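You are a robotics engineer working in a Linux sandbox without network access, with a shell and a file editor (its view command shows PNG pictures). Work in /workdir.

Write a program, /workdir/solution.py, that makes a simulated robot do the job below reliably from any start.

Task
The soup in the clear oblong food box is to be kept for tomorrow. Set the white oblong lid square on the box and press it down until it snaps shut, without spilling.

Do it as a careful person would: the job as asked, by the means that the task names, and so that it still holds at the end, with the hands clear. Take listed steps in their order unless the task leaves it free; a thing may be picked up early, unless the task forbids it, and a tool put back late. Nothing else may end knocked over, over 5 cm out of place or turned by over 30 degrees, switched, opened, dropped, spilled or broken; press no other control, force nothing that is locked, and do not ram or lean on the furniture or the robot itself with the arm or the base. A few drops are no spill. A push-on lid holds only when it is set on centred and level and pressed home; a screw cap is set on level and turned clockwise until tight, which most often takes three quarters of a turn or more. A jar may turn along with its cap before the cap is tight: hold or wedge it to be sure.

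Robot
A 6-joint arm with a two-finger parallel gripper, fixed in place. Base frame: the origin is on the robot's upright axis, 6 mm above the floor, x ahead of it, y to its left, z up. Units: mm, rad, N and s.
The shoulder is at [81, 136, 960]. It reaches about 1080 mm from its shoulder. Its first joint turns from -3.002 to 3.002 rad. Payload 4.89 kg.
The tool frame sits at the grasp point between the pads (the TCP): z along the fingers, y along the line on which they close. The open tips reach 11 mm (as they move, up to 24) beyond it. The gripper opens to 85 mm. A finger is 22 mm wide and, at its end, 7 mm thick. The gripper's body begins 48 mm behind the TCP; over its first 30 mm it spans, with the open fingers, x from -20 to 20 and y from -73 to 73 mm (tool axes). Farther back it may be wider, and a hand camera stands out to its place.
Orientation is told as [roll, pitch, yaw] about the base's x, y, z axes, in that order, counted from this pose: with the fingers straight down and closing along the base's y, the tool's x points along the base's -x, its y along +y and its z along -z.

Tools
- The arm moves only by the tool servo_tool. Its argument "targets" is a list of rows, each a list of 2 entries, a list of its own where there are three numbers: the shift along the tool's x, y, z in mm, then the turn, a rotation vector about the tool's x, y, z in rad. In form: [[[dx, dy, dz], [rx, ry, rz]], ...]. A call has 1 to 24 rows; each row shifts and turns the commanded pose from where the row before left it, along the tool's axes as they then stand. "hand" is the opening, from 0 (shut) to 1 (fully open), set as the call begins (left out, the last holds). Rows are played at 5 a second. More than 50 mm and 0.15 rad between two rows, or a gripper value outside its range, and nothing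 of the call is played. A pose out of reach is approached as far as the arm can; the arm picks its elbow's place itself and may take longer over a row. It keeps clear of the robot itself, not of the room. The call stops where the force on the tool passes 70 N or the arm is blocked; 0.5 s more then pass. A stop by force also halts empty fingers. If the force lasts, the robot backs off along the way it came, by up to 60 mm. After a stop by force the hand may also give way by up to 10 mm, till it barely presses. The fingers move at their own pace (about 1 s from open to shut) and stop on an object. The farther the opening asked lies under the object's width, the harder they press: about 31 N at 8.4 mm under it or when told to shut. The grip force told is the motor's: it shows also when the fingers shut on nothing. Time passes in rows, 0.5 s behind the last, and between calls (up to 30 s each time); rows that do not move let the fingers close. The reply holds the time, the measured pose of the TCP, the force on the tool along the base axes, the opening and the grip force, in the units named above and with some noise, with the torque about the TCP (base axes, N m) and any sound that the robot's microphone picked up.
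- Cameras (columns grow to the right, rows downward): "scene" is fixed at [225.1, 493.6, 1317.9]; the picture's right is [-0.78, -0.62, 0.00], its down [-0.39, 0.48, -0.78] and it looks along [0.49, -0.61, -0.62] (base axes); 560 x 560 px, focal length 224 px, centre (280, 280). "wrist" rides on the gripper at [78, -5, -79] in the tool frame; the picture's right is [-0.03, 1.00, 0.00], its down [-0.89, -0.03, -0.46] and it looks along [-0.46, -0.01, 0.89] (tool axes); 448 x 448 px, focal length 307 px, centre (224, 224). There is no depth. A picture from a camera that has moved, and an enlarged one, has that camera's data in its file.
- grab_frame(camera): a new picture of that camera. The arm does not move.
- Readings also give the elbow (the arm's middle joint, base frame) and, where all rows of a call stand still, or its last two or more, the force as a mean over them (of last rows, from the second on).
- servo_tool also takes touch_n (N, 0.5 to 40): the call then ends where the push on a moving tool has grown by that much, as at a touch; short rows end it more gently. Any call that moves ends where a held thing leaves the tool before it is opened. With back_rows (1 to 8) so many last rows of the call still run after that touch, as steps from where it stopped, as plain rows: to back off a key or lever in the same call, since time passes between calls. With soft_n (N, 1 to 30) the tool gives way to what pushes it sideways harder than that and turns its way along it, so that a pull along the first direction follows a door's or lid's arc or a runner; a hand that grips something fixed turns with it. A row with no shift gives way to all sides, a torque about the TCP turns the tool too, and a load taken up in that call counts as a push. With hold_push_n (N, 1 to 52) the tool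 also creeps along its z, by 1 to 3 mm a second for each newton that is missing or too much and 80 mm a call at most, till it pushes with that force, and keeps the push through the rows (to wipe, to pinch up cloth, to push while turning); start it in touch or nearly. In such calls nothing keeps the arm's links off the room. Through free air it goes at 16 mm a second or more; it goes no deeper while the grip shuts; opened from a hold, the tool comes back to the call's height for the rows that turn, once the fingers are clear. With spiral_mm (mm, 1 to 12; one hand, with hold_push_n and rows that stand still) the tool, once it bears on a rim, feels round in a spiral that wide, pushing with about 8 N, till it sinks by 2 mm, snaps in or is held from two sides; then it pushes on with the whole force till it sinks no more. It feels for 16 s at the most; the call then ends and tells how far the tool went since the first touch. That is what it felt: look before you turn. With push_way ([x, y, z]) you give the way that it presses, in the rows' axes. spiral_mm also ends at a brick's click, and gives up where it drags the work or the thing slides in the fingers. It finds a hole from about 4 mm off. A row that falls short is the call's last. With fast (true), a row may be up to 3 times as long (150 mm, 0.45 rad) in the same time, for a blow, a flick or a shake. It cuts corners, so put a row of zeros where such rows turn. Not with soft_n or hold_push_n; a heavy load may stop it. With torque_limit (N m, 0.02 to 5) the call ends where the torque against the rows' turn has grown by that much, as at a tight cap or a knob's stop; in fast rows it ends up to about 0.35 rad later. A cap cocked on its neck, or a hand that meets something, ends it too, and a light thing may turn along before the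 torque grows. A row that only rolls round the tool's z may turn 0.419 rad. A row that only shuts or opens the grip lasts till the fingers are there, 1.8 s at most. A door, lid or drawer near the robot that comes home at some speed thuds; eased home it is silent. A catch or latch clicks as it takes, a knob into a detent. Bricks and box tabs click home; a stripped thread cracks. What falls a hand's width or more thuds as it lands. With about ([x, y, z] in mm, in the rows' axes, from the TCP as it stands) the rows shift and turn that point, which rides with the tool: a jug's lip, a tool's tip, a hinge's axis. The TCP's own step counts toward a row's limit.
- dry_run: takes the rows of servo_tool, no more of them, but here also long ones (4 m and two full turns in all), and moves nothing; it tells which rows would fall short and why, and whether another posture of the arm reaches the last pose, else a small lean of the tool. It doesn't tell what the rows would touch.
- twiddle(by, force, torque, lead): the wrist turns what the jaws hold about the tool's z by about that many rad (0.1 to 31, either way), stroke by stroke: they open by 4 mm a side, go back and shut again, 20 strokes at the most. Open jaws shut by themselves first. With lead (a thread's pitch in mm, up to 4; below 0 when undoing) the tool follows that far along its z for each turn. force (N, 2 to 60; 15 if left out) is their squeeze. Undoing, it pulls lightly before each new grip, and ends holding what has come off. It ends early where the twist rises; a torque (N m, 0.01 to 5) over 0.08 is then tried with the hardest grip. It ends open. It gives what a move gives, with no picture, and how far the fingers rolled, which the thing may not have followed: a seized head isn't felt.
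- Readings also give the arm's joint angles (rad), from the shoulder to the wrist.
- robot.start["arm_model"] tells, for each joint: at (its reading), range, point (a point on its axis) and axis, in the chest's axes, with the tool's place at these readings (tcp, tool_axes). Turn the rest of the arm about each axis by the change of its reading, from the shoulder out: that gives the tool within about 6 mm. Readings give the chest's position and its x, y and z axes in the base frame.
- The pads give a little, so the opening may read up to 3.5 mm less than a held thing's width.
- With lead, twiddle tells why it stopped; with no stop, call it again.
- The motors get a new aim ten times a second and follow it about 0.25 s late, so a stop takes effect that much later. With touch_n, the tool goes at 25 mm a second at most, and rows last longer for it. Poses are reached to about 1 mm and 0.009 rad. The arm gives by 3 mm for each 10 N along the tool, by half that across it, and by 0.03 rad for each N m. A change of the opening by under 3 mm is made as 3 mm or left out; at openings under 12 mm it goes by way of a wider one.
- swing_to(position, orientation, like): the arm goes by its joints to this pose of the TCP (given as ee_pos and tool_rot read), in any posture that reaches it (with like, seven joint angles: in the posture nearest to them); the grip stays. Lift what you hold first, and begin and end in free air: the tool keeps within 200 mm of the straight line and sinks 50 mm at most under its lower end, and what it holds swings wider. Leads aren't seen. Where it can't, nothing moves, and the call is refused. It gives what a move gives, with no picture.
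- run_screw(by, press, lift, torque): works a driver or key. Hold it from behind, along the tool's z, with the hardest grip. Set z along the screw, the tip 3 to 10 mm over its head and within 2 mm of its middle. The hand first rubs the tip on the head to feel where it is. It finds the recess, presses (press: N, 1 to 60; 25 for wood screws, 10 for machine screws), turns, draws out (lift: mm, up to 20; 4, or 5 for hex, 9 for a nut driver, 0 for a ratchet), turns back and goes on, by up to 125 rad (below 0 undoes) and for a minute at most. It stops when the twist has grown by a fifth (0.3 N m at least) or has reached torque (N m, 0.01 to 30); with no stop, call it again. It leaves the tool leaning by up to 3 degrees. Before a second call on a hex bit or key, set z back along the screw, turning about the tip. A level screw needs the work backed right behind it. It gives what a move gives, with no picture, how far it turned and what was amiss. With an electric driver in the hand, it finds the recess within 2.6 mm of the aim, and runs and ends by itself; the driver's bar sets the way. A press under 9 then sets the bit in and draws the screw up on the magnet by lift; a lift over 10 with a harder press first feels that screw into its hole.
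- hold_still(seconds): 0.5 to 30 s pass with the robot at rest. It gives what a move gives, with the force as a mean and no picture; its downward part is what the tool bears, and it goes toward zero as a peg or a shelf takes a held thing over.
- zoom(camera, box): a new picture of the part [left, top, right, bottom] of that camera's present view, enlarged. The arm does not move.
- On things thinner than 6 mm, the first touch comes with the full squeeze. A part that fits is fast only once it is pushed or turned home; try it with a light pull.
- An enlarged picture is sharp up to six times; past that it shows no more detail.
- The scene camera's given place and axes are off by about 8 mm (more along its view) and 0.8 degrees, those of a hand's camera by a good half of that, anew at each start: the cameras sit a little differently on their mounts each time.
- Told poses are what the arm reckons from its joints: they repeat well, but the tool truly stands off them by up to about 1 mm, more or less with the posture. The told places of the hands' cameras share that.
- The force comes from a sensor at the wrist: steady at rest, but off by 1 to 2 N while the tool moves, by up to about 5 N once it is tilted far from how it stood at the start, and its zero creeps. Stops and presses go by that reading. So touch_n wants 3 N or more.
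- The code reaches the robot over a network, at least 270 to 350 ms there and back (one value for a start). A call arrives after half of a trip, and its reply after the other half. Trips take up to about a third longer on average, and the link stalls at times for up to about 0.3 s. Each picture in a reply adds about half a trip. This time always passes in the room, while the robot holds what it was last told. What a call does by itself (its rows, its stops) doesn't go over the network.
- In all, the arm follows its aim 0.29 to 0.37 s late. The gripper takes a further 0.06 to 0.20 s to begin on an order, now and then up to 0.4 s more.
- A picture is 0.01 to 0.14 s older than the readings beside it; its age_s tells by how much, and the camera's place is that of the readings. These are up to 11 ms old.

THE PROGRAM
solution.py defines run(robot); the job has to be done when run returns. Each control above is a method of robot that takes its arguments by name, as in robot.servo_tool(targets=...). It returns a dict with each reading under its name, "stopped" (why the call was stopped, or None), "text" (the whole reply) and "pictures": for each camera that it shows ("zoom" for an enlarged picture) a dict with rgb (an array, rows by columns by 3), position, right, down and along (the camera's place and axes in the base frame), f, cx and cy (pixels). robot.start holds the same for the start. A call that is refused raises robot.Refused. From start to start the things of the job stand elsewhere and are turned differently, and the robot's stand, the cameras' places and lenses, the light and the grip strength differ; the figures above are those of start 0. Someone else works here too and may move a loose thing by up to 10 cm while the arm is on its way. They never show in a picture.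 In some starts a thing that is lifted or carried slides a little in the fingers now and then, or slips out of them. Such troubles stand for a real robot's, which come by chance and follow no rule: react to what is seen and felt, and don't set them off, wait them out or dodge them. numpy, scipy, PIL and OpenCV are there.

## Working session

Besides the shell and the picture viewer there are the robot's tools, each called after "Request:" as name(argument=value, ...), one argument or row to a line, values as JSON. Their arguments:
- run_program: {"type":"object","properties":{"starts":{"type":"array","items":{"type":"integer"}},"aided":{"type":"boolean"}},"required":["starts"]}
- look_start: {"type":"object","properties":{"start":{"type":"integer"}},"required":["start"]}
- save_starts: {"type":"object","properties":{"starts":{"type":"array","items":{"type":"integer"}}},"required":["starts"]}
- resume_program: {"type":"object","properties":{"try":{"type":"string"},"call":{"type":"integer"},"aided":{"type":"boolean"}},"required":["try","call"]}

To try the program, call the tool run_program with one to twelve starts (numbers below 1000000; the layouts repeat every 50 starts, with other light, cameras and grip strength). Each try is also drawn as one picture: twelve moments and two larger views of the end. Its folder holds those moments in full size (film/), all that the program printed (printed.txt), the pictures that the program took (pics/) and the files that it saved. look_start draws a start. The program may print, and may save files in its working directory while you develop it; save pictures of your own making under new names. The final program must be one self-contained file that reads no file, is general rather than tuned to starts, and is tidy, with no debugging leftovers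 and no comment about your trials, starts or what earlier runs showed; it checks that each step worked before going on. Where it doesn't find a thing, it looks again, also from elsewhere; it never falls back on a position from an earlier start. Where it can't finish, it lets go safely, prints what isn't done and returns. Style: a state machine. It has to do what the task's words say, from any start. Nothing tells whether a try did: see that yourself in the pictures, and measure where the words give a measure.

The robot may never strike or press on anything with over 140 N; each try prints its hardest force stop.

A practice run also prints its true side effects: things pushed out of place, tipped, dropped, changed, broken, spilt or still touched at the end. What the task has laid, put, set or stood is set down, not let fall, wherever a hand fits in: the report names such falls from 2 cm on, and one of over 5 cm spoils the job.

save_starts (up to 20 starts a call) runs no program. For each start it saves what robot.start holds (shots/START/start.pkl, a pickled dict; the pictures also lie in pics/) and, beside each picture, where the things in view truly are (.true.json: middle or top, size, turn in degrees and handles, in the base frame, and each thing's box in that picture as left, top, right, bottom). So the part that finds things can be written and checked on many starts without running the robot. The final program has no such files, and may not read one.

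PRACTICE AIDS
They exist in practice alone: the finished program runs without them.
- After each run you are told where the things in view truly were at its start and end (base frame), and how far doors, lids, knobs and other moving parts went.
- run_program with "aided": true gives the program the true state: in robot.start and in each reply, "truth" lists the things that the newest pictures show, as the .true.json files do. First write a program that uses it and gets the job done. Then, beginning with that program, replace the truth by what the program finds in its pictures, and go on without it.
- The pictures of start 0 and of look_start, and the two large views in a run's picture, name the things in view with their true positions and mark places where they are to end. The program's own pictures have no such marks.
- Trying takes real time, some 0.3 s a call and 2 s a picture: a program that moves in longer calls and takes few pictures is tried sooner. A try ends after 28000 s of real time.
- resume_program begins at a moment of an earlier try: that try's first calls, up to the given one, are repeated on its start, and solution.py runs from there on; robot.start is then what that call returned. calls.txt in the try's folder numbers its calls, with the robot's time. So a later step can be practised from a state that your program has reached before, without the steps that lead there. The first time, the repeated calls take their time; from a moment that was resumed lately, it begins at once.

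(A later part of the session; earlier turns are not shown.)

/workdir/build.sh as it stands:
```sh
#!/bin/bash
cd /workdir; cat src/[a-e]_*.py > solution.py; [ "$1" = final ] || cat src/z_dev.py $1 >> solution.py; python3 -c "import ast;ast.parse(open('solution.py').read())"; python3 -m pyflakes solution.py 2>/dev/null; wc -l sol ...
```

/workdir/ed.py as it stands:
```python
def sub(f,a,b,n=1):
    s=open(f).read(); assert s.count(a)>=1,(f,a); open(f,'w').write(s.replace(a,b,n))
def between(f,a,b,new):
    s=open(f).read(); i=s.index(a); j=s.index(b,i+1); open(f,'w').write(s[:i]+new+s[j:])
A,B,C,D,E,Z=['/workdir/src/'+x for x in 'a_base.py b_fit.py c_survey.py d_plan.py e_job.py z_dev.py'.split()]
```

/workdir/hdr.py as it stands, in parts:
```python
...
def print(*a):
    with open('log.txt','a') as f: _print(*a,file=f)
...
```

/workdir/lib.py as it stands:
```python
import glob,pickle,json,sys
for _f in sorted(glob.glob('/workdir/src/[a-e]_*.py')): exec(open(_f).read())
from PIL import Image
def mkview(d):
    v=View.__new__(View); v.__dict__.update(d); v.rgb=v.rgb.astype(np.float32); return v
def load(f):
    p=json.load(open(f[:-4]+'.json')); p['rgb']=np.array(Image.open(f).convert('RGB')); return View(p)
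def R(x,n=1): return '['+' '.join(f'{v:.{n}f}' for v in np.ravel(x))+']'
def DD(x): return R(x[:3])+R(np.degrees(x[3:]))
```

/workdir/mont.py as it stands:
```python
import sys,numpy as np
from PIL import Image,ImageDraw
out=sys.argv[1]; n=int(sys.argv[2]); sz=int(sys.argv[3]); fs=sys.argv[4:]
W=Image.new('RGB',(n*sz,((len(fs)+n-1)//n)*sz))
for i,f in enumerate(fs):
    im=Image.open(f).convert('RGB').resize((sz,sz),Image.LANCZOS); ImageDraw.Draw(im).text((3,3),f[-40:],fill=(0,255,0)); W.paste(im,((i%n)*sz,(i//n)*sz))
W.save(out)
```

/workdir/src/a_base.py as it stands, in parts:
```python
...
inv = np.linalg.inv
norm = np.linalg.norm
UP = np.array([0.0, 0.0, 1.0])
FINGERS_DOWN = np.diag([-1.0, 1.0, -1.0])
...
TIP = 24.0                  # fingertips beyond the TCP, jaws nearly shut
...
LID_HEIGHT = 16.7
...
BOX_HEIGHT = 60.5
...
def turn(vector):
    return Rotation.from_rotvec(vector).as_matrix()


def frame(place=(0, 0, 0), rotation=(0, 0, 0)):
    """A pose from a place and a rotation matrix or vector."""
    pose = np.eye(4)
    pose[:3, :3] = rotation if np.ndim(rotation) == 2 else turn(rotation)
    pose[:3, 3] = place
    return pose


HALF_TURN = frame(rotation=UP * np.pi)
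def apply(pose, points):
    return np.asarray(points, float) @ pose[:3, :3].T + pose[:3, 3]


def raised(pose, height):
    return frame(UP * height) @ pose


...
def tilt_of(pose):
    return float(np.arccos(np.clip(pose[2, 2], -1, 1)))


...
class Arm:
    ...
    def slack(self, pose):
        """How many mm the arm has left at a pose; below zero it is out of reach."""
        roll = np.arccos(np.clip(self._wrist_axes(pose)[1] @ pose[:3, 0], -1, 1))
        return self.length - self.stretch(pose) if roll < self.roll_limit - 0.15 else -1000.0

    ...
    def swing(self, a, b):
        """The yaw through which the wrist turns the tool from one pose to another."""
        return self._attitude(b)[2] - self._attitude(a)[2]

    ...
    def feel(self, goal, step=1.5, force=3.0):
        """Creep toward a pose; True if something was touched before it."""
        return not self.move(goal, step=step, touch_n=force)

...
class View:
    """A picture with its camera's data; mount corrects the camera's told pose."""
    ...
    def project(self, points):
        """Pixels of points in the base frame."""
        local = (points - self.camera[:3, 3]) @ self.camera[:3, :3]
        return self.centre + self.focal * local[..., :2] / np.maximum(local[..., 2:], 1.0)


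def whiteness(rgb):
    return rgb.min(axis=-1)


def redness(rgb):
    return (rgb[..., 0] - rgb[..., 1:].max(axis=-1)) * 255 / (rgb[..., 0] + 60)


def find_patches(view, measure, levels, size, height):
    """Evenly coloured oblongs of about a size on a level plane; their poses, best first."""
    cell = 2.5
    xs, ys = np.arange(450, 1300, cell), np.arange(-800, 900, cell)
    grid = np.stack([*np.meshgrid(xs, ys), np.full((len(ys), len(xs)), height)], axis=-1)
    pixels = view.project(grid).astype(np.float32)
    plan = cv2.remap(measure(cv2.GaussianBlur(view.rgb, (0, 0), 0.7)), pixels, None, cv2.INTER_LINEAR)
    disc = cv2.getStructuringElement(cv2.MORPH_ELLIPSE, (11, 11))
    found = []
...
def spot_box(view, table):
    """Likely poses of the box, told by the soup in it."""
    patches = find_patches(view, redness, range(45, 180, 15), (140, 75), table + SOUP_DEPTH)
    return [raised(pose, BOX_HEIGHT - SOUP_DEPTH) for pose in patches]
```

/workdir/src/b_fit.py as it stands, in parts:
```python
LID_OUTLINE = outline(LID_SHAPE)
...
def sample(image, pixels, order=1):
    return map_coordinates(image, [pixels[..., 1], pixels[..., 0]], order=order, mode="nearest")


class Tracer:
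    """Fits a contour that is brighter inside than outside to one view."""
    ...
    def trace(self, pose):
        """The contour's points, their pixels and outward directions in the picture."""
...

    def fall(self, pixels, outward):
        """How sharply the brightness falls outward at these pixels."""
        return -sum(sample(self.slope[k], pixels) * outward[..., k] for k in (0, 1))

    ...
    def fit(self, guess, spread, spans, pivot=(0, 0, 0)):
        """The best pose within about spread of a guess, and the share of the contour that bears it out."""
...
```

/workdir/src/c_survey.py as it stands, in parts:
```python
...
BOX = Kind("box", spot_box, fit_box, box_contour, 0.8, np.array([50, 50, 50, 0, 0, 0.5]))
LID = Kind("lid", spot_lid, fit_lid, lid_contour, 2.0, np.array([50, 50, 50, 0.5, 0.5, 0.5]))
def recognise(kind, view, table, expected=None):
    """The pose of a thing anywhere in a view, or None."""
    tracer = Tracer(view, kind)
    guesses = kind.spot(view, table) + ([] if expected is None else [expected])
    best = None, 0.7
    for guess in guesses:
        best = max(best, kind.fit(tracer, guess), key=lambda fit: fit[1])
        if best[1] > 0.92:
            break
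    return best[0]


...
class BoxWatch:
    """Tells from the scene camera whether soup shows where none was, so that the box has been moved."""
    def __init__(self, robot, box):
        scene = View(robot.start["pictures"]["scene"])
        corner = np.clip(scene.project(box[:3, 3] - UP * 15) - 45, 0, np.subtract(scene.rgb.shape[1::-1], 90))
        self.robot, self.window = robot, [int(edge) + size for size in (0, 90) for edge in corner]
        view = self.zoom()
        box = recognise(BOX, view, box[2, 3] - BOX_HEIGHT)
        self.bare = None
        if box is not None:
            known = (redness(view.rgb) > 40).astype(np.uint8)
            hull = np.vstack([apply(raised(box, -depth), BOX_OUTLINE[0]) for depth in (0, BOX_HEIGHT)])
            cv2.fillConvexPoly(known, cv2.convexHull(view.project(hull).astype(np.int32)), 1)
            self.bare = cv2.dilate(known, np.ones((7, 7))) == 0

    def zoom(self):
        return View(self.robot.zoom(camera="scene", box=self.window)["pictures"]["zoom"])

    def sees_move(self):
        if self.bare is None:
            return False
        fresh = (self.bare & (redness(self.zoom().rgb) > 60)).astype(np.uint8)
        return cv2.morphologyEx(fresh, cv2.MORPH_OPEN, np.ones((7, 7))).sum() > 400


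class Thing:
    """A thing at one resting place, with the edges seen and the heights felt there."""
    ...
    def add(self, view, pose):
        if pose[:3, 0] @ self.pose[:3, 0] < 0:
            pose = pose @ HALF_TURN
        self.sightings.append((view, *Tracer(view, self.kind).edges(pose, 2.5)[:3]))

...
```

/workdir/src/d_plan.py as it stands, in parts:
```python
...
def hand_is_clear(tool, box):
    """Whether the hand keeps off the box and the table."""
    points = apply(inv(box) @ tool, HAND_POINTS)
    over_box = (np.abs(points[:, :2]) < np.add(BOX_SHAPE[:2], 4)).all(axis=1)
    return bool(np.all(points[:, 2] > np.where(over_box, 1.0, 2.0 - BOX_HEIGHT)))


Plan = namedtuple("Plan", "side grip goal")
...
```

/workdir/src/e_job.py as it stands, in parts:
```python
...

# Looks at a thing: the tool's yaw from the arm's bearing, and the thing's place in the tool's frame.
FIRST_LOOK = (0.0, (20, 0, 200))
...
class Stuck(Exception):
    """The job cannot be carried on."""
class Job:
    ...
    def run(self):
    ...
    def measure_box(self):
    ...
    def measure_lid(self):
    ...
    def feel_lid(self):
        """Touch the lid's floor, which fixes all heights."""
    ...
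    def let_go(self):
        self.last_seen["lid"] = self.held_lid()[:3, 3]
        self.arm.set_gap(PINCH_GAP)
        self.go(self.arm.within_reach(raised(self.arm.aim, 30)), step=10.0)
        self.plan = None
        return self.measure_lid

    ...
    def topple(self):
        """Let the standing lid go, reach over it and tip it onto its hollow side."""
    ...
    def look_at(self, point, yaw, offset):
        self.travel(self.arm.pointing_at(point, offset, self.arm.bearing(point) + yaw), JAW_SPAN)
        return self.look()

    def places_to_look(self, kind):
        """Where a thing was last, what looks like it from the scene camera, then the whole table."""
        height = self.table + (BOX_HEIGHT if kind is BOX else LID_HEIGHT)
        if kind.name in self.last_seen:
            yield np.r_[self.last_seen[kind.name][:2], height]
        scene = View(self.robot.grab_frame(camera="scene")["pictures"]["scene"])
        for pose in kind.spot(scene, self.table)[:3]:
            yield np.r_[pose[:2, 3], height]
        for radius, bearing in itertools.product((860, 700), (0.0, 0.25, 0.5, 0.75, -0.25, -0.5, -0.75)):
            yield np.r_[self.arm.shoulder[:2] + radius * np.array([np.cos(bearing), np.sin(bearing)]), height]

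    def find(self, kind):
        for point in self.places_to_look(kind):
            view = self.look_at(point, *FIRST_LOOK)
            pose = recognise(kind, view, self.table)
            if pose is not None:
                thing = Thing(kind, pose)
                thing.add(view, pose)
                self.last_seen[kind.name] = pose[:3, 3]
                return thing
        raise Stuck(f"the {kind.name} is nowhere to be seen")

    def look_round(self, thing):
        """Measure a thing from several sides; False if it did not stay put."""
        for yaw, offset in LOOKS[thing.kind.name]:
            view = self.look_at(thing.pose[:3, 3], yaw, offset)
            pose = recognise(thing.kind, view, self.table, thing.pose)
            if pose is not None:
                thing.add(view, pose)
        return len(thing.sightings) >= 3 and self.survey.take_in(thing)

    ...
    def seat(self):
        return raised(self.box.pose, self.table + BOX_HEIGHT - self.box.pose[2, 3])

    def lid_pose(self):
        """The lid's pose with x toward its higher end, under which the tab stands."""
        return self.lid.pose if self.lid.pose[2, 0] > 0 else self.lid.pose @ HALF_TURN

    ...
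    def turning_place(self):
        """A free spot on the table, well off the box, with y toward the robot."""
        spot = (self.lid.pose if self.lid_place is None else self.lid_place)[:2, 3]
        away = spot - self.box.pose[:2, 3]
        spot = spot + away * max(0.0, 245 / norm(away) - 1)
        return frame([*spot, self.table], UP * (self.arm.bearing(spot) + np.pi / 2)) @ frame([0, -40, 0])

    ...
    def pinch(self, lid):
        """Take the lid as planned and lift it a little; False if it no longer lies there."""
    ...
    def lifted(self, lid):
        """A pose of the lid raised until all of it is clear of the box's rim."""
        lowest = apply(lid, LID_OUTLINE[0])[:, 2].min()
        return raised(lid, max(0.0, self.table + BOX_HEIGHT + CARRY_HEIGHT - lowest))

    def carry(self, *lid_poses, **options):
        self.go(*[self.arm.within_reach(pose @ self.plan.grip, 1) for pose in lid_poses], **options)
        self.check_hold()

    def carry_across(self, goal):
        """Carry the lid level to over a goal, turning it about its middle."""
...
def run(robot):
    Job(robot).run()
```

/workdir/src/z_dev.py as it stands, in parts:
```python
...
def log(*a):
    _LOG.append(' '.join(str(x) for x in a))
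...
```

View /tmp/m.png

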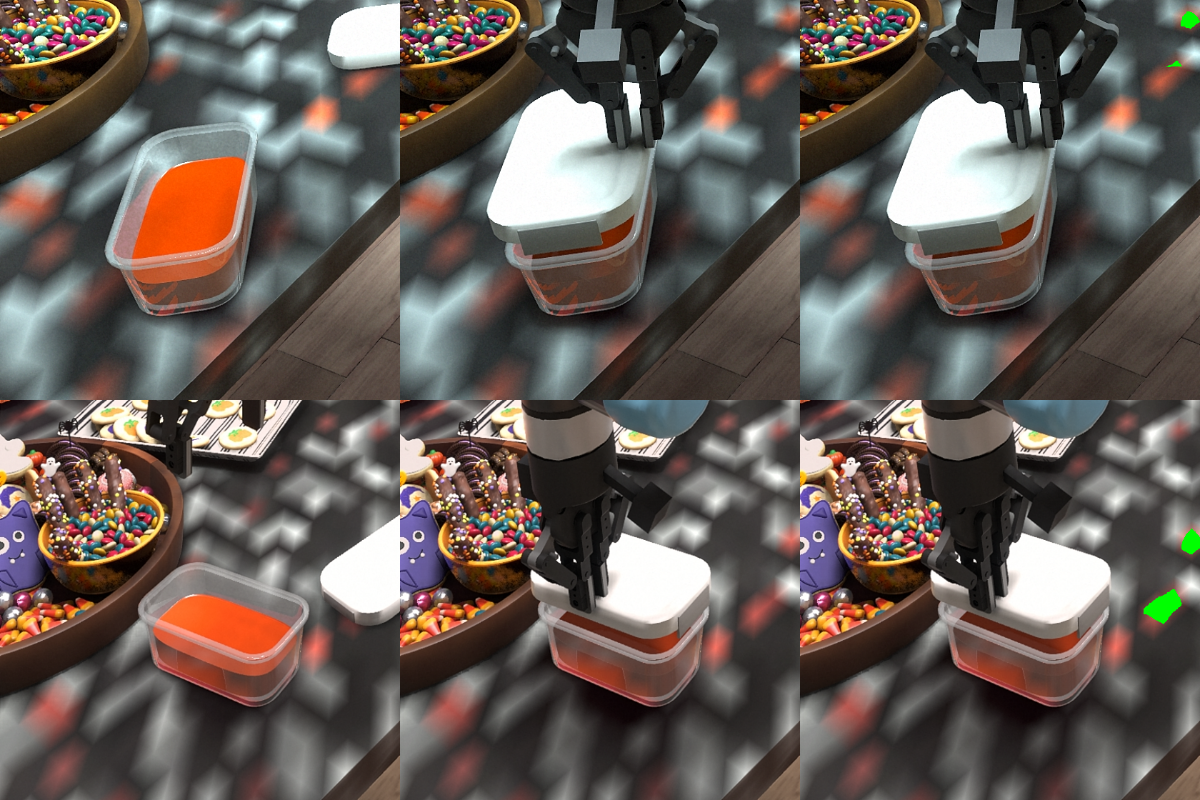

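```bash
cd /workdir && cat ovf.py; for s in 20 23 25 26 27; do head -22 runs/023_start$s/log.txt | grep -v '^    #' | cut -c1-150 | sed '/measure_lid/,$d' ; head -16 runs/023_start$s/log.txt | cut -c1-9 | tr -d '\n '; echo; ls runs/023_start$s/pics | grep png | head -10 | tr '\n' ' '; echo; done
```

```text
# overlay of recognise() on pictures: ovf.py kind table files...
import sys,json,glob
for f in sorted(glob.glob('/workdir/src/[a-e]_*.py')): exec(open(f).read())
from PIL import Image
def load(f,gap=None):
    p=json.load(open(f[:-4]+'.json')); p['rgb']=np.array(Image.open(f).convert('RGB')); return View(p)
if __name__=='__main__':
    kind=BOX if sys.argv[1]=='box' else LID; ims=[]
    for f in sys.argv[3:]:
        v=load(f); tr=Tracer(v,kind); im=cv2.resize(v.rgb.astype(np.uint8),(896,896),interpolation=cv2.INTER_CUBIC); k=896/v.rgb.shape[0]
        for g in kind.spot(v,float(sys.argv[2]))[:2]:
            pose,q=kind.fit(tr,g); print(f[-14:],round(q,2),pose[:3,3].round(1),np.degrees([yaw_of(pose),tilt_of(pose)]).round(1))
            for p in tr.trace(pose)[1]: cv2.circle(im,tuple(int(x) for x in (p+.5)*k),1,(0,255,0),-1)
        ims.append(im)
    while len(ims)%2: ims.append(ims[0]*0)
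    cv2.imwrite('/tmp/m.png',np.vstack([np.hstack(ims[i:i+2]) for i in range(0,len(ims),2)])[...,::-1])
measure_box #0 t=0
  NOT recognised box
  take_in True box [869 358 796] tilt 0 err [-0.3 0.7 -2.3] 0.5 slope [0.000 0.000] rms [0.28 0.34 0.39 0.32] M [-2.2 -4.8 -1.8][-0.1 0.0 -0.2]
measure_b#216NOTrec#517#717#916take_inmeasure_l#122#141#161#181take_infeel_lid#201#212
000_scene.png 000_wrist.png 001_scene.png 003_wrist.png 004_zoom.png 007_wrist.png 010_wrist.png 012_wrist.png 014_scene.png 017_wrist.png 
measure_box #0 t=0
  NOT recognised box
  NOT recognised box
  take_in True box [912 -13 795] tilt 0 err [0.3 0.4 -6.0] 0.3 slope [0.000 0.000] rms [0.12 0.30 0.34 0.23] M [2.3 1.4 0.7][0.2 0.2 -0.0]
measure_b#214NOTrec#412NOTrec#613#917#111#131take_inmeasure_l#162#181#201#221take_in
000_scene.png 000_wrist.png 001_scene.png 003_wrist.png 006_wrist.png 008_wrist.png 009_zoom.png 012_wrist.png 015_wrist.png 018_wrist.png 
measure_box #0 t=0
  NOT recognised box
  NOT recognised box
  NOT recognised box
  take_in True box [849 229 799] tilt 0 err [0.4 0.3 -7.2] 0.1 slope [0.000 0.000] rms [0.31 0.51 0.54 0.60] M [-4.6 -5.4 -7.2][-0.1 0.3 -0.4]
measure_b#211NOTrec#415NOTrec#610NOTrec#87#111#131#151take_inmeasure_l#181#201#221
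000_scene.png 000_wrist.png 001_scene.png 003_wrist.png 006_wrist.png 008_wrist.png 011_wrist.png 012_zoom.png 015_wrist.png 018_wrist.png 
measure_box #0 t=0
  NOT recognised box
  take_in True box [862 376 786] tilt 0 err [0.5 -0.0 -3.3] -0.3 slope [0.000 0.000] rms [0.26 0.44 0.52 0.27] M [1.9 -0.6 1.0][-0.4 -0.0 0.1]
measure_b#218NOTrec#517#716#916take_inmeasure_l#122#141#161#181take_infeel_lid#201#212
000_scene.png 000_wrist.png 001_scene.png 003_wrist.png 005_zoom.png 008_wrist.png 010_wrist.png 013_wrist.png 014_scene.png 017_wrist.png 
measure_box #0 t=0
  NOT recognised box
  NOT recognised box
  take_in True box [869 89 788] tilt 0 err [0.3 -0.5 8.4] 0.1 slope [0.000 0.000] rms [0.35 0.52 0.20 0.36] M [-2.1 1.8 7.1][-0.3 0.1 0.2]
measure_b#29NOTrec#412NOTrec#610#916#111#131take_inmeasure_l#161#181#201#221take_in
000_scene.png 000_wrist.png 001_scene.png 003_wrist.png 006_wrist.png 008_wrist.png 009_zoom.png 012_wrist.png 015_wrist.png 018_wrist.png 
```

```bash
cd /workdir && R=runs/023_start; python3 mont.py /tmp/m.png 4 320 ${R}23/pics/001_scene.png ${R}23/pics/00{3,6}_wrist.png ${R}20/pics/004_zoom.png ${R}25/pics/001_scene.png ${R}25/pics/00{3,6,8}_wrist.png ${R}27/pics/001_scene.png ${R}27/pics/00{3,6}_wrist.png ${R}26/pics/005_zoom.png; python3 - <<'EOF'
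from lib import *
for s in (23,25,27):
    for n in ('000','001'): print(s,[R(p[:2,3],0) for p in spot_box(load(f'runs/023_start{s}/pics/{n}_scene.png'),760)])
EOF
```

```text
23 ['[951 -46]', '[993 -508]']
23 ['[952 -45]', '[994 -508]']
25 ['[847 243]', '[1119 -340]']
25 ['[848 240]', '[1118 -339]']
27 ['[874 80]', '[1093 -362]']
27 ['[875 80]', '[1093 -362]']
```

View /tmp/m.png

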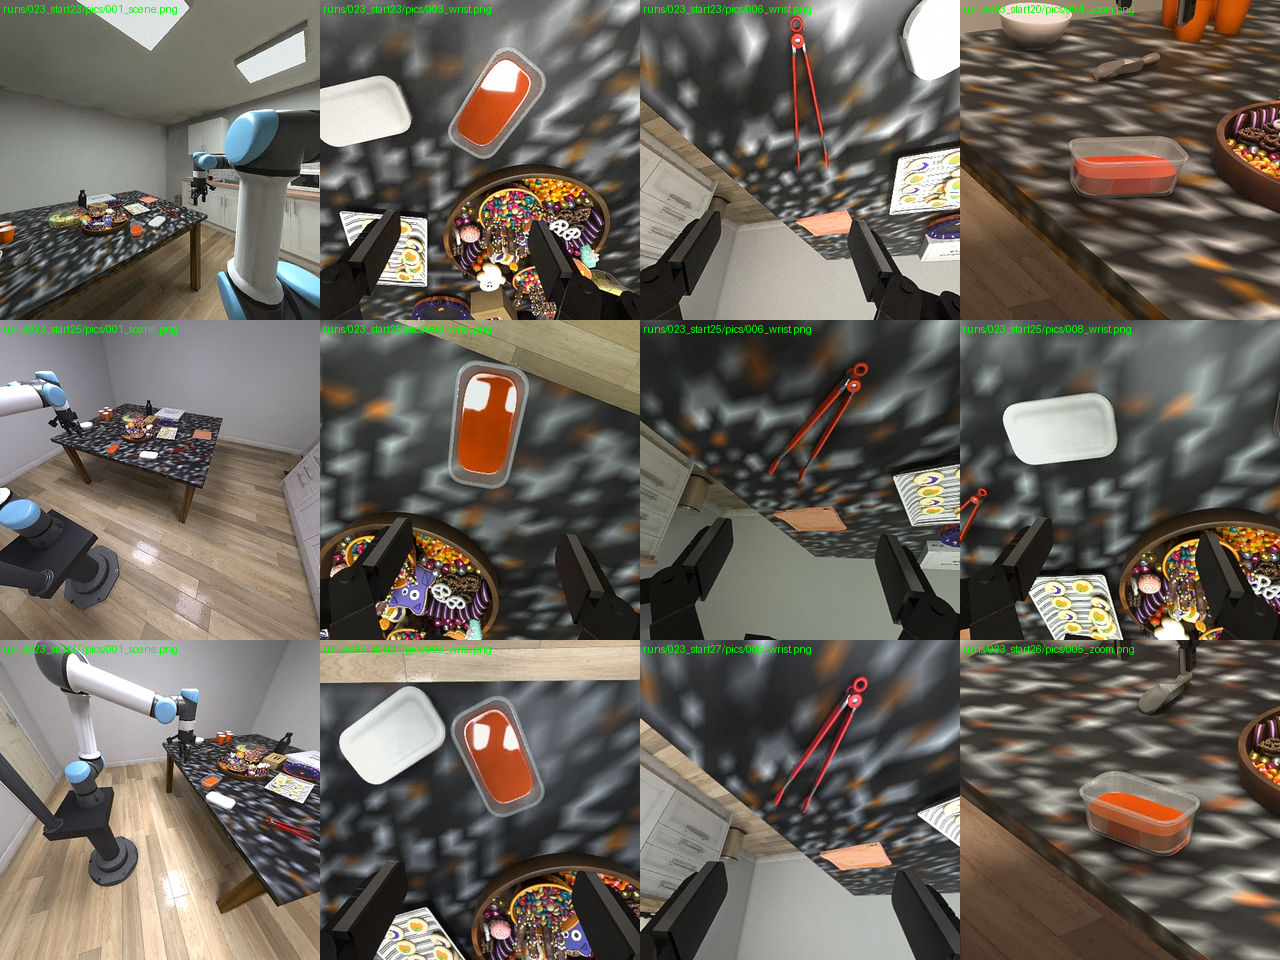

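```bash
cd /workdir && nproc && cat > t10.py <<'EOF'
from lib import *
import re,multiprocessing as mp
cv2.setNumThreads(1)
def one(d):
    L=open(d+'/log.txt').read(); out=[]
    if 'grasp #' not in L: return out
    b=np.array(re.search(r'take_in \w+ box \[(.*?)\]',L)[1].split(),float); l=np.array(re.search(r'take_in \w+ lid \[(.*?)\]',L)[1].split(),float)
    for f in sorted(glob.glob(d+'/pics/*.png')):
        if 'zoom' in f: continue
        v=load(f); sc='scene' in f
        if not sc and v.camera[2,3]<b[2]+135: break
        for kind,c in ((BOX,b),(LID,l)):
            px=v.project(c+np.array([[70,0,0],[-70,0,0],[0,70,0],[0,-70,0]]))
            if px.min()<0 or px.max()>v.rgb.shape[0] or (not sc and px[:,1].max()>330): continue
            g=kind.spot(v,760); e=[norm(p[:2,3]-c[:2]) for p in g]
            rank=next((k for k,x in enumerate(e) if x<(90 if sc else 20)),-1); ok=None
            if not sc:
                p=recognise(kind,v,760); ok=p is not None and norm(p[:2,3]-c[:2])<15
                if p is not None and not ok: ok='WRONG'
            out.append((f,kind.name,sc,rank,ok))
    return out
if __name__=='__main__':
    O=sum(mp.Pool(4).map(one,[d for n in sys.argv[1:] for d in sorted(glob.glob(f'runs/{n}_*'))]),[])
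    print(sorted(Counter(tuple(map(str,o[1:])) for o in O).items()))
    print([o[0][5:].replace('/pics','').replace('_wrist.png','')+' '+o[1] for o in O if o[4] in(False,'WRONG') or o[3]<0])
EOF
time OMP_NUM_THREADS=1 python3 t10.py 016 019 023
```

```text
2
[(('box', 'False', '-1', 'False'), 5), (('box', 'False', '-1', 'WRONG'), 1), (('box', 'False', '0', 'False'), 4), (('box', 'False', '0', 'True'), 115), (('box', 'False', '0', 'WRONG'), 2), (('box', 'True', '-1', 'None'), 1), (('box', 'True', '0', 'None'), 85), (('box', 'True', '1', 'None'), 4), (('lid', 'False', '-1', 'WRONG'), 1), (('lid', 'False', '0', 'True'), 122), (('lid', 'True', '0', 'None'), 90)]
['016_start0/013 box', '016_start3/013 box', '019_start11/007 box', '019_start11/010 box', '019_start17/019_scene.png box', '019_start6/007 lid', '019_start7/007 box', '019_start7/012 box', '023_start16/007 box', '023_start23/003 box', '023_start25/003 box', '023_start25/018 box', '023_start27/003 box', '023_start27/018 box']
real	0m35.458s
user	1m6.844s
sys	0m2.727s
```

```bash
cd /workdir && cat > ovg.py <<'EOF'
from lib import *
ims=[]
for a in sys.argv[1:]:
    f,k=a.split(':'); kind=BOX if k=='box' else LID; f='runs/'+f.replace('/','/pics/')+'_wrist.png'
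    v=load(f); tr=Tracer(v,kind); im=v.rgb.astype(np.uint8).copy(); t=a
    for g in kind.spot(v,760):
        pose,q=kind.fit(tr,g); t+=f' {q:.2f} z{pose[2,3]:.0f}'
        for p in tr.trace(g)[1][::2]: cv2.circle(im,tuple(int(x) for x in p+.5),1,(0,100,255),-1)
        for p in tr.trace(pose)[1][::2]: cv2.circle(im,tuple(int(x) for x in p+.5),1,(0,255,0),-1)
    cv2.putText(im,t,(2,440),0,.45,(255,255,0),1); ims.append(im)
while len(ims)%4: ims.append(ims[0]*0)
cv2.imwrite('/tmp/m.png',np.vstack([np.hstack(ims[i:i+4]) for i in range(0,len(ims),4)])[...,::-1])
EOF
python3 ovg.py 016_start0/013:box 016_start3/013:box 019_start11/007:box 019_start11/010:box 019_start6/007:lid 019_start7/007:box 019_start7/012:box 023_start16/007:box 023_start23/003:box 023_start25/018:box 023_start27/018:box 023_start25/003:box
```

```text
(no output)
```

View /tmp/m.png

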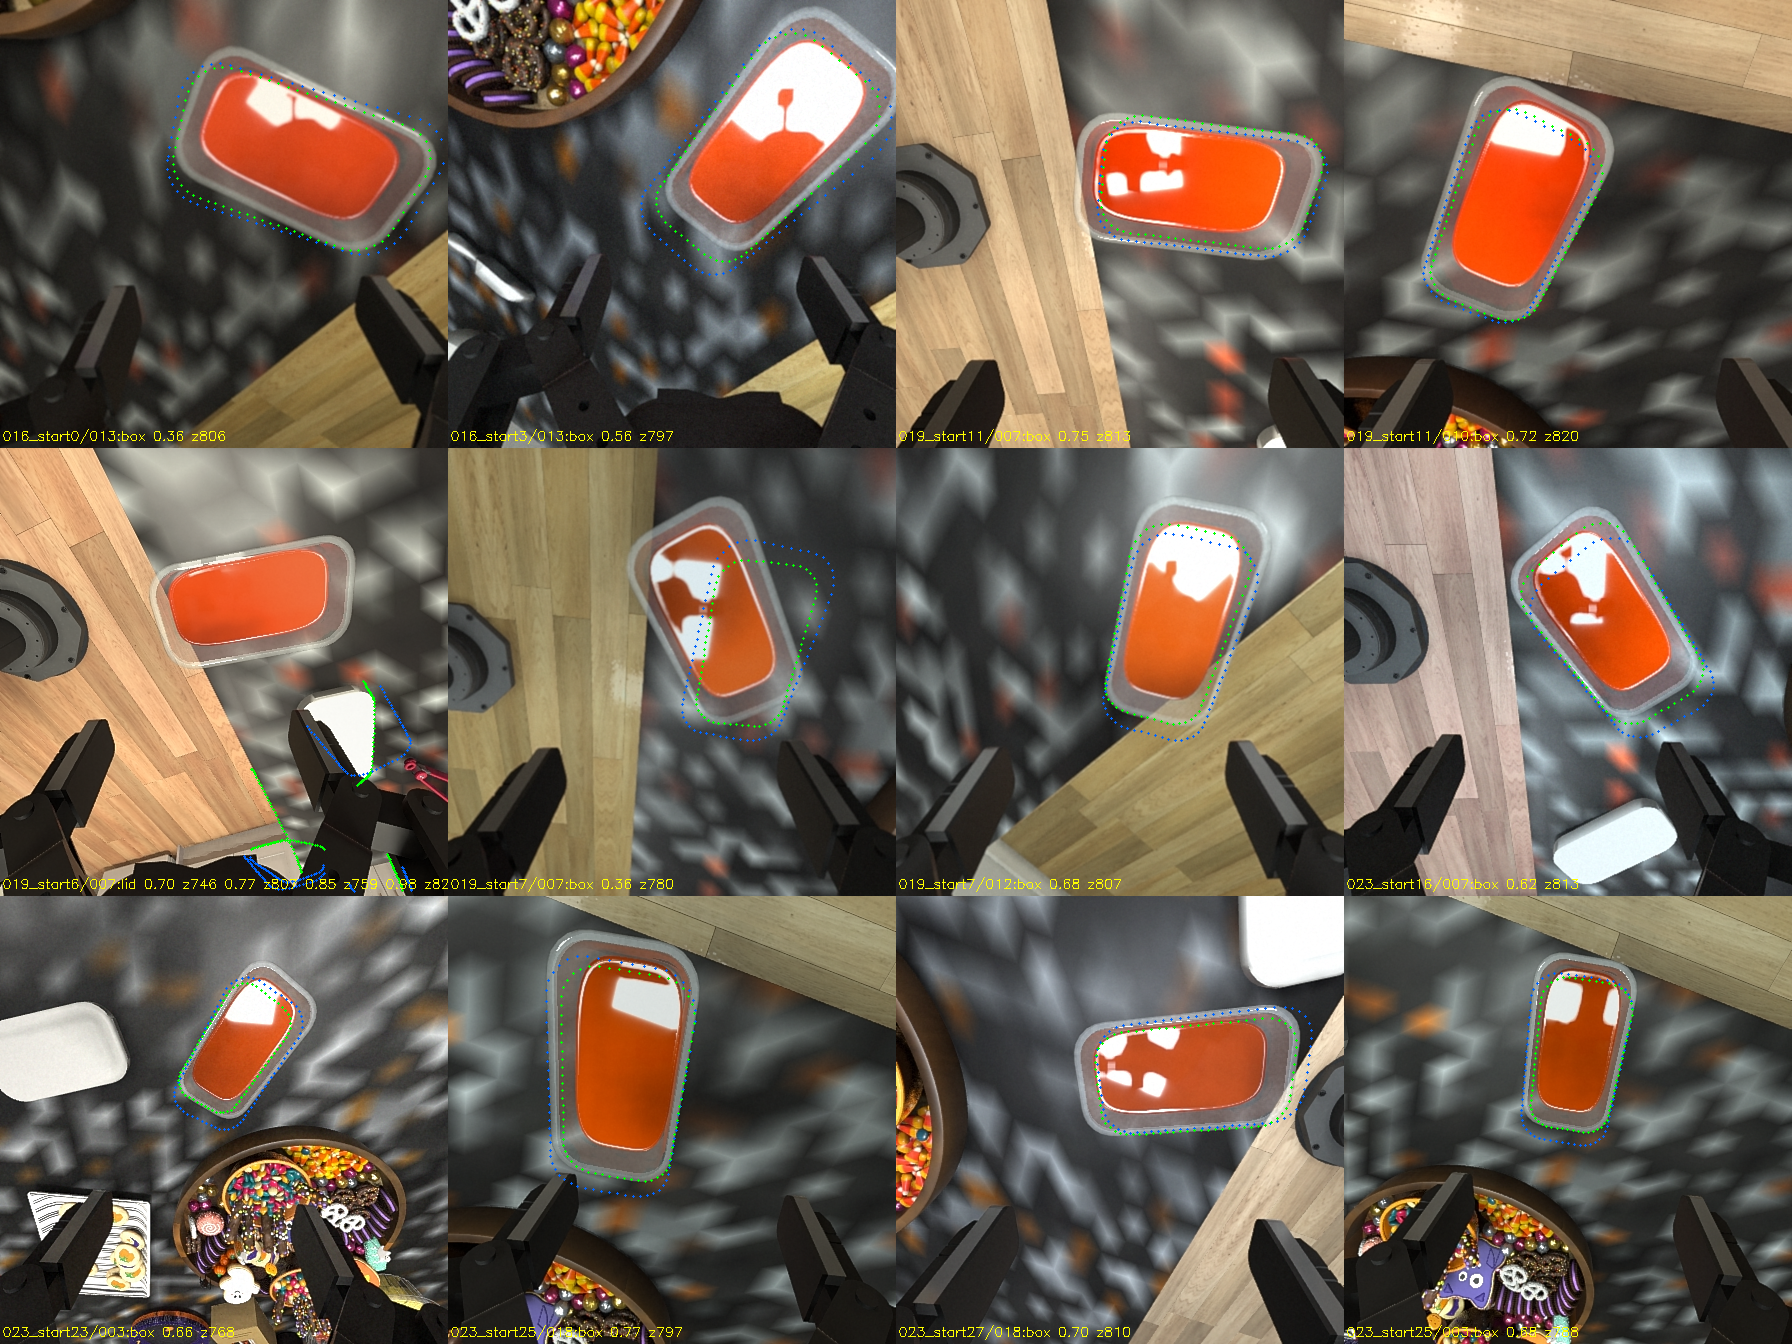

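```bash
cd /workdir && python3 - <<'EOF'
from ed import *
sub(A,"def find_patches(",'''def soup_colour(rgb):
    """Redness, with the glare of lamps filled in where red surrounds it."""
    red = redness(rgb)
    bright = (whiteness(rgb) > 175).astype(np.uint8)
    count, labels = cv2.connectedComponents(bright)
    border = bright > cv2.erode(bright, np.ones((3, 3)))
    nearby = cv2.dilate(red, np.ones((9, 9)))[border]
    around = np.bincount(labels[border], nearby, count) / (np.bincount(labels[border], None, count) + 1)
    glare = cv2.dilate(np.where(around > 85, around, 0)[labels], np.ones((3, 3)))
    return np.maximum(red, 1.2 * glare).astype(np.float32)


def find_patches(''')
sub(A,"find_patches(view, redness,","find_patches(view, soup_colour,")
sub(C,"""        best = max(best, kind.fit(tracer, guess), key=lambda fit: fit[1])
""","""        pose, share = kind.fit(tracer, guess)
        if share > best[1] and tracer.in_view(pose) > 0.6:
            best = pose, share
""")
sub(B,"    def fall(self",'''    def in_view(self, pose):
        """The share of a thing's outline that lies in the picture, clear of the gripper."""
        return sample(self.clear, self.view.project(apply(pose, LID_OUTLINE[0])), 0).mean()

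    def fall(self''')
between(C,"            known = (redness","            hull =","            known = ((redness(view.rgb) > 40) | (whiteness(view.rgb) > 150)).astype(np.uint8)\n")
sub(C,"> 60)).astype","> 100)).astype")
sub(C,".sum() > 400",".sum() > 600")
EOF
OMP_NUM_THREADS=1 python3 t10.py 016 019 023
cat > t11.py <<'EOF'
from lib import *
import re
# fresh soup area between the first zoom and later ones, and with the picture shifted
for d in [d for n in sys.argv[1:] for d in sorted(glob.glob(f'runs/{n}_*'))]:
    z=sorted(glob.glob(d+'/pics/*zoom.png'))[:3]; L=open(d+'/log.txt').read()
    b=np.array(re.search(r'take_in \w+ box \[(.*?)\]',L)[1].split(),float)
    class Rb: start=pickle.load(open(f'shots/{int(d.split("start")[1])%50}/start.pkl','rb'))
    V=[load(f) for f in z]; BoxWatch.zoom=lambda s:V[0]; w=BoxWatch(Rb,frame(b+[0,0,30]))
    if w.bare is None: print(d[5:],'blind',end='; '); continue
    def area(rgb): return int(cv2.morphologyEx((w.bare&(redness(rgb)>100)).astype(np.uint8),cv2.MORPH_OPEN,np.ones((7,7))).sum())
    print(d[5:],[area(v.rgb) for v in V[1:] if np.allclose(v.centre,V[0].centre)],int(np.percentile(redness(V[0].rgb)[200:360,200:360],92)),end='; ')
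EOF
python3 t11.py 016 019 023
```

```text
[(('box', 'False', '-1', 'False'), 2), (('box', 'False', '0', 'True'), 125), (('box', 'True', '-1', 'None'), 1), (('box', 'True', '0', 'None'), 85), (('box', 'True', '1', 'None'), 4), (('lid', 'False', '-1', 'WRONG'), 1), (('lid', 'False', '0', 'True'), 122), (('lid', 'True', '0', 'None'), 90)]
['019_start17/019_scene.png box', '019_start6/007 lid', '019_start7/007 box', '019_start7/012 box']
016_start0 [] 140; 016_start1 [] 138; 016_start10 [0, 0] 126; 016_start3 [] 110; 016_start4 [] 144; 016_start5 [] 137; 019_start11 [] 146; 019_start12 [] 139; 019_start13 [] 105; 019_start14 [0, 0] 132; 019_start15 [] 121; 019_start17 blind; 019_start18 [] 132; 019_start19 [] 142; 019_start6 [] 133; 019_start7 [] 117; 019_start8 [] 128; 019_start9 [] 129; 023_start16 [0, 0] 141; 023_start18 [0, 0] 132; 023_start20 blind; 023_start21 [0, 0] 127; 023_start22 [0, 0] 129; 023_start23 [0] 126; 023_start24 [0, 0] 138; 023_start25 [0, 0] 130; 023_start26 blind; 023_start27 [0, 0] 114; 023_start28 [0, 0] 140; 023_start29 [0, 0] 114; 
```

```bash
cd /workdir && sed -i 's/> 100)).astype/> 80)).astype/' src/c_survey.py && sed -i 's/>100/>80/' t11.py && python3 t11.py 023; python3 - <<'EOF'
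from lib import *
v=load('runs/019_start6/pics/007_wrist.png'); p=recognise(LID,v,760); print(R(p[:3,3]),tilt_of(p),Tracer(v,LID).in_view(p),R(v.camera[:3,3]))
for n in ('007','012'):
    v=load(f'runs/019_start7/pics/{n}_wrist.png'); print([R(p[:3,3]) for p in spot_box(v,760)]); Image.fromarray(np.clip(soup_colour(cv2.GaussianBlur(v.rgb,(0,0),.7)),0,255).astype(np.uint8)).save(f'/tmp/s{n}.png')
EOF
python3 mont.py /tmp/m.png 2 400 /tmp/s007.png /tmp/s012.png
```

```text
023_start16 [0, 0] 141; 023_start18 [0, 0] 132; 023_start20 blind; 023_start21 [0, 0] 127; 023_start22 [0, 0] 129; 023_start23 [0] 126; 023_start24 [0, 0] 138; 023_start25 [0, 0] 130; 023_start26 blind; 023_start27 [0, 0] 114; 023_start28 [0, 0] 140; 023_start29 [0, 0] 114; [713.4 -452.9 759.4] 1.7507158399099534 1.0 [818.2 4.1 1021.0]
['[900.7 388.9 820.5]']
['[858.5 432.1 820.5]']
```

View /tmp/m.png

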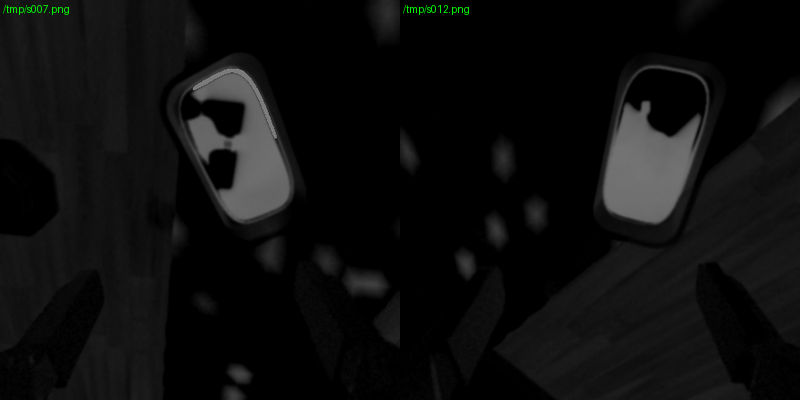

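```bash
cd /workdir && python3 - <<'EOF'
from ed import *
sub(A,"around > 85","around > 62")
sub(A,"1.2 * glare","1.3 * glare")
between(B,"    def in_view","    def fall(self",'''    def shows_well(self, pose):
        """Whether a thing's top faces the camera and lies mostly in the picture, clear of the gripper."""
        eye = apply(inv(pose), self.view.camera[:3, 3])
        seen = sample(self.clear, self.view.project(apply(pose, LID_OUTLINE[0])), 0)
        return eye[2] > 0.25 * norm(eye) and seen.mean() > 0.6

''')
sub(C,"tracer.in_view(pose) > 0.6","tracer.shows_well(pose)")
between(E,"    def places_to_look","    def look_round",'''    def places_to_look(self, kind):
        """Where a thing was last, what looks like it from the scene camera, then the whole table."""
        if kind.name in self.last_seen:
            yield from itertools.product([self.last_seen[kind.name]], (0.0, 1.9, -1.9))
        scene = View(self.robot.grab_frame(camera="scene")["pictures"]["scene"])
        for pose in kind.spot(scene, self.table)[:3]:
            yield from itertools.product([pose[:3, 3]], (0.0, 1.9))
        for radius, bearing in itertools.product((860, 700), (0.0, 0.25, 0.5, 0.75, -0.25, -0.5, -0.75)):
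            yield self.arm.shoulder + radius * turn(UP * bearing)[:, 0], 0.0

    def find(self, kind):
        height = self.table + (BOX_HEIGHT if kind is BOX else LID_HEIGHT)
        for point, yaw in self.places_to_look(kind):
            view = self.look_at(np.r_[point[:2], height], yaw, FIRST_LOOK)
            pose = recognise(kind, view, self.table)
            if pose is not None:
                thing = Thing(kind, pose)
                thing.add(view, pose)
                self.last_seen[kind.name] = pose[:3, 3]
                return thing
        raise Stuck(f"the {kind.name} is nowhere to be seen")

''')
between(E,"# Looks at a thing","LOOKS =","FIRST_LOOK = (20, 0, 200)    # the thing's place in the tool's frame\n# Closer looks: the tool's yaw from the arm's bearing, and the thing's place in the tool's frame.\n")
EOF
OMP_NUM_THREADS=1 python3 t10.py 016 019 023
cat > exp/flip1.py <<'EOF'
def _DEV(job):
    arm=job.arm
    while job.measure_box()==job.measure_box: pass
    while job.measure_lid()==job.measure_lid: pass
    job.feel_lid()
    lid=job.lid_pose(); place=job.turning_place(); goal=place@frame(UP*49,[-np.pi/2,0,0]); ch=[]
    for pose,end,facing in itertools.product((lid,lid@HALF_TURN),(1,-1),(np.pi/2,-np.pi/2)):
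        grip=frame([end*79,0,12.2+11*np.sin(.5)],turn([.5,0,0])@turn(UP*facing)@FINGERS_DOWN)@frame([0,0,-TIP])
        T=[pose@grip,goal@grip]
        if all(arm.slack(t)>10 and hand_is_clear(t,job.seat()) for t in T): ch.append((abs(arm.swing(*T)),pose,Plan(end,grip,goal)))
    _,lid,job.plan=min(ch,key=lambda c:c[0])
    try:
        job.pinch(lid); job.carry(job.lifted(lid),step=20); job.carry_across(place)
        job.carry(*[job.lifted(place)@frame(rotation=[a,0,0]) for a in np.linspace(0,-np.pi/2,13)])
        job.carry(raised(goal,10),step=10); arm.feel(raised(goal,-8)); job.topple()
    except Setback: job.let_go()
    job.lid_is_sure=False
    job.run()
EOF
./build.sh exp/flip1.py
```

```text
[(('box', 'False', '0', 'True'), 127), (('box', 'True', '-1', 'None'), 1), (('box', 'True', '0', 'None'), 85), (('box', 'True', '1', 'None'), 4), (('lid', 'False', '-1', 'False'), 1), (('lid', 'False', '0', 'True'), 122), (('lid', 'True', '0', 'None'), 90)]
['019_start17/019_scene.png box', '019_start6/007 lid']
1131 solution.py
```

Request:
run_program(
  starts=[10,27,0],
  aided=true,
)

```text
start 10: the program ran to its end; ended at 52 s after 22 calls; force stops 0; side effects: none; picture: runs/024_start10/film.png
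truly, at the start (base frame, mm): food box middle [912.0, 125.0, 787.0], turned 40.0 degrees; lid middle [838.0, -162.0, 770.0], turned -37.0 degrees
truly, at the end (base frame, mm): food box middle [912.0, 125.0, 787.0], turned 40.0 degrees; lid middle [838.0, -162.0, 770.0], turned -37.0 degrees; tongs middle [1163.0, -337.0, 772.0], turned -17.0 degrees; foil-wrapped chocolate middle [1136.0, 46.0, 774.0], turned -56.0 degrees; chocolate pretzel rod middle [1140.0, 98.0, 816.0], turned -114.0 degrees; chocolate bean bowl middle [1116.0, 133.0, 795.0], turned -87.0 degrees; chocolate pretzel rod middle [1157.0, 114.0, 817.0], turned -89.0 degrees; chocolate pretzel rod middle [1098.0, 174.0, 816.0], turned -101.0 degrees; moon sugar cookie middle [1268.0, -163.0, 766.0], turned -85.0 degrees; pumpkin sugar cookie middle [1263.0, -88.0, 766.0], turned -120.0 degrees; swirl marshmallow middle [1214.0, 60.0, 798.0], turned -87.0 degrees; chocolate pretzel rod middle [1161.0, 141.0, 817.0], turned -97.0 degrees
EXC

start 27: the program ran to its end; ended at 54 s after 23 calls; force stops 0; side effects: none; picture: runs/024_start27/film.png
truly, at the start (base frame, mm): food box middle [869.0, 89.0, 788.0], turned -149.0 degrees; lid middle [858.0, -86.0, 771.0], turned -54.0 degrees
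truly, at the end (base frame, mm): food box middle [869.0, 89.0, 788.0], turned -149.0 degrees; lid middle [858.0, -86.0, 771.0], turned -54.0 degrees; chocolate pretzel rod middle [1153.0, 175.0, 817.0], turned -111.0 degrees; tongs middle [1143.0, -366.0, 773.0], turned -41.0 degrees; chocolate bean bowl middle [1126.0, 209.0, 796.0], turned -85.0 degrees; candy corn middle [1086.0, 254.0, 777.0], turned 5.0 degrees; chocolate pretzel rod middle [1169.0, 192.0, 818.0], turned -86.0 degrees; chocolate pretzel rod middle [1106.0, 249.0, 817.0], turned -98.0 degrees; candy corn middle [1088.0, 267.0, 776.0], turned 2.0 degrees; swirl marshmallow middle [1228.0, 141.0, 799.0], turned -84.0 degrees; candy corn middle [1095.0, 283.0, 779.0], turned 44.0 degrees; candy corn middle [1075.0, 291.0, 779.0], turned -109.0 degrees; candy corn middle [1087.0, 286.0, 773.0], turned -104.0 degrees; candy corn middle [1110.0, 280.0, 776.0], turned 35.0 degrees
EXC

start 0: the program ran to its end; ended at 55 s after 22 calls; force stops 0; side effects: none; picture: runs/024_start0/film.png
truly, at the start (base frame, mm): food box middle [908.0, 376.0, 784.0], turned -163.0 degrees
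truly, at the end (base frame, mm): food box middle [908.0, 376.0, 784.0], turned -163.0 degrees; lid middle [906.0, -102.0, 767.0], turned -87.0 degrees; chocolate pretzel rod middle [1175.0, 207.0, 813.0], turned -112.0 degrees; chocolate bean bowl middle [1148.0, 240.0, 792.0], turned -85.0 degrees; pumpkin sugar cookie middle [1326.0, -80.0, 763.0], turned -75.0 degrees; chocolate pretzel rod middle [1191.0, 223.0, 814.0], turned -86.0 degrees; candy corn middle [1108.0, 285.0, 773.0], turned 5.0 degrees; chocolate pretzel rod middle [1128.0, 281.0, 813.0], turned -98.0 degrees
EXC
```

```bash
cd /workdir && python3 sm.py runs/024*
```

```text
024_start0 B L f ValueError: min() iterable argument is empty (22 calls)
024_start10 B L f ValueError: min() iterable argument is empty (22 calls)
024_start27 B L f ValueError: min() iterable argument is empty (23 calls)
```

```bash
cd /workdir && sed -i 's/np.sin(.5)\],turn(\[.5,/np.sin(.58)],turn([.58,/' exp/flip1.py && ./build.sh exp/flip1.py
```

```text
1131 solution.py
```

Request:
run_program(
  starts=[10,27,0],
  aided=true,
)

```text
start 10: the program ran to its end; ended at 222 s after 95 calls; force stops 0; side effects: none; picture: runs/025_start10/film.png
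truly, at the start (base frame, mm): food box middle [912.0, 125.0, 787.0], turned 40.0 degrees; lid middle [838.0, -162.0, 770.0], turned -37.0 degrees
truly, at the end (base frame, mm): food box middle [916.0, 123.0, 787.0], turned 40.0 degrees
The lid is on the box and has snapped shut.

start 27: the program ran to its end; ended at 336 s after 152 calls; force stops 0; side effects: none; picture: runs/025_start27/film.png
truly, at the start (base frame, mm): food box middle [869.0, 89.0, 788.0], turned -149.0 degrees; lid middle [858.0, -86.0, 771.0], turned -54.0 degrees
truly, at the end (base frame, mm): food box middle [868.0, 84.0, 788.0], turned -149.0 degrees; lid middle [868.0, 84.0, 817.0], turned 31.0 degrees
The lid is on the box and has snapped shut.

start 0: the program ran to its end; ended at 250 s after 101 calls; force stops 0; side effects: none; picture: runs/025_start0/film.png
truly, at the start (base frame, mm): food box middle [908.0, 376.0, 784.0], turned -163.0 degrees
truly, at the end (base frame, mm): food box middle [908.0, 380.0, 784.0], turned -162.0 degrees
The lid is on the box and has snapped shut.
```

```bash
cd /workdir && python3 sm.py runs/025*
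```

```text
025_start0 B L f TOPPLE B L f G {14,0,-0.08} (grip 0.53 0.0) c (grip 0.53 0.0) S -7.8 r L P snap12 DONE (101 calls)
025_start10 B L f TOPPLE B L f G c S -7.8 r L P snap5 DONE (95 calls)
025_start27 B L f SLIP r B L f G c SLIP RECOVER#66 r L <tilt 24 err -0.2 -0.2 -0.1 -0.2> G PUTBACK#85 r L f G B G c S -6.9 r L P snap13 DONE (152 calls)
```

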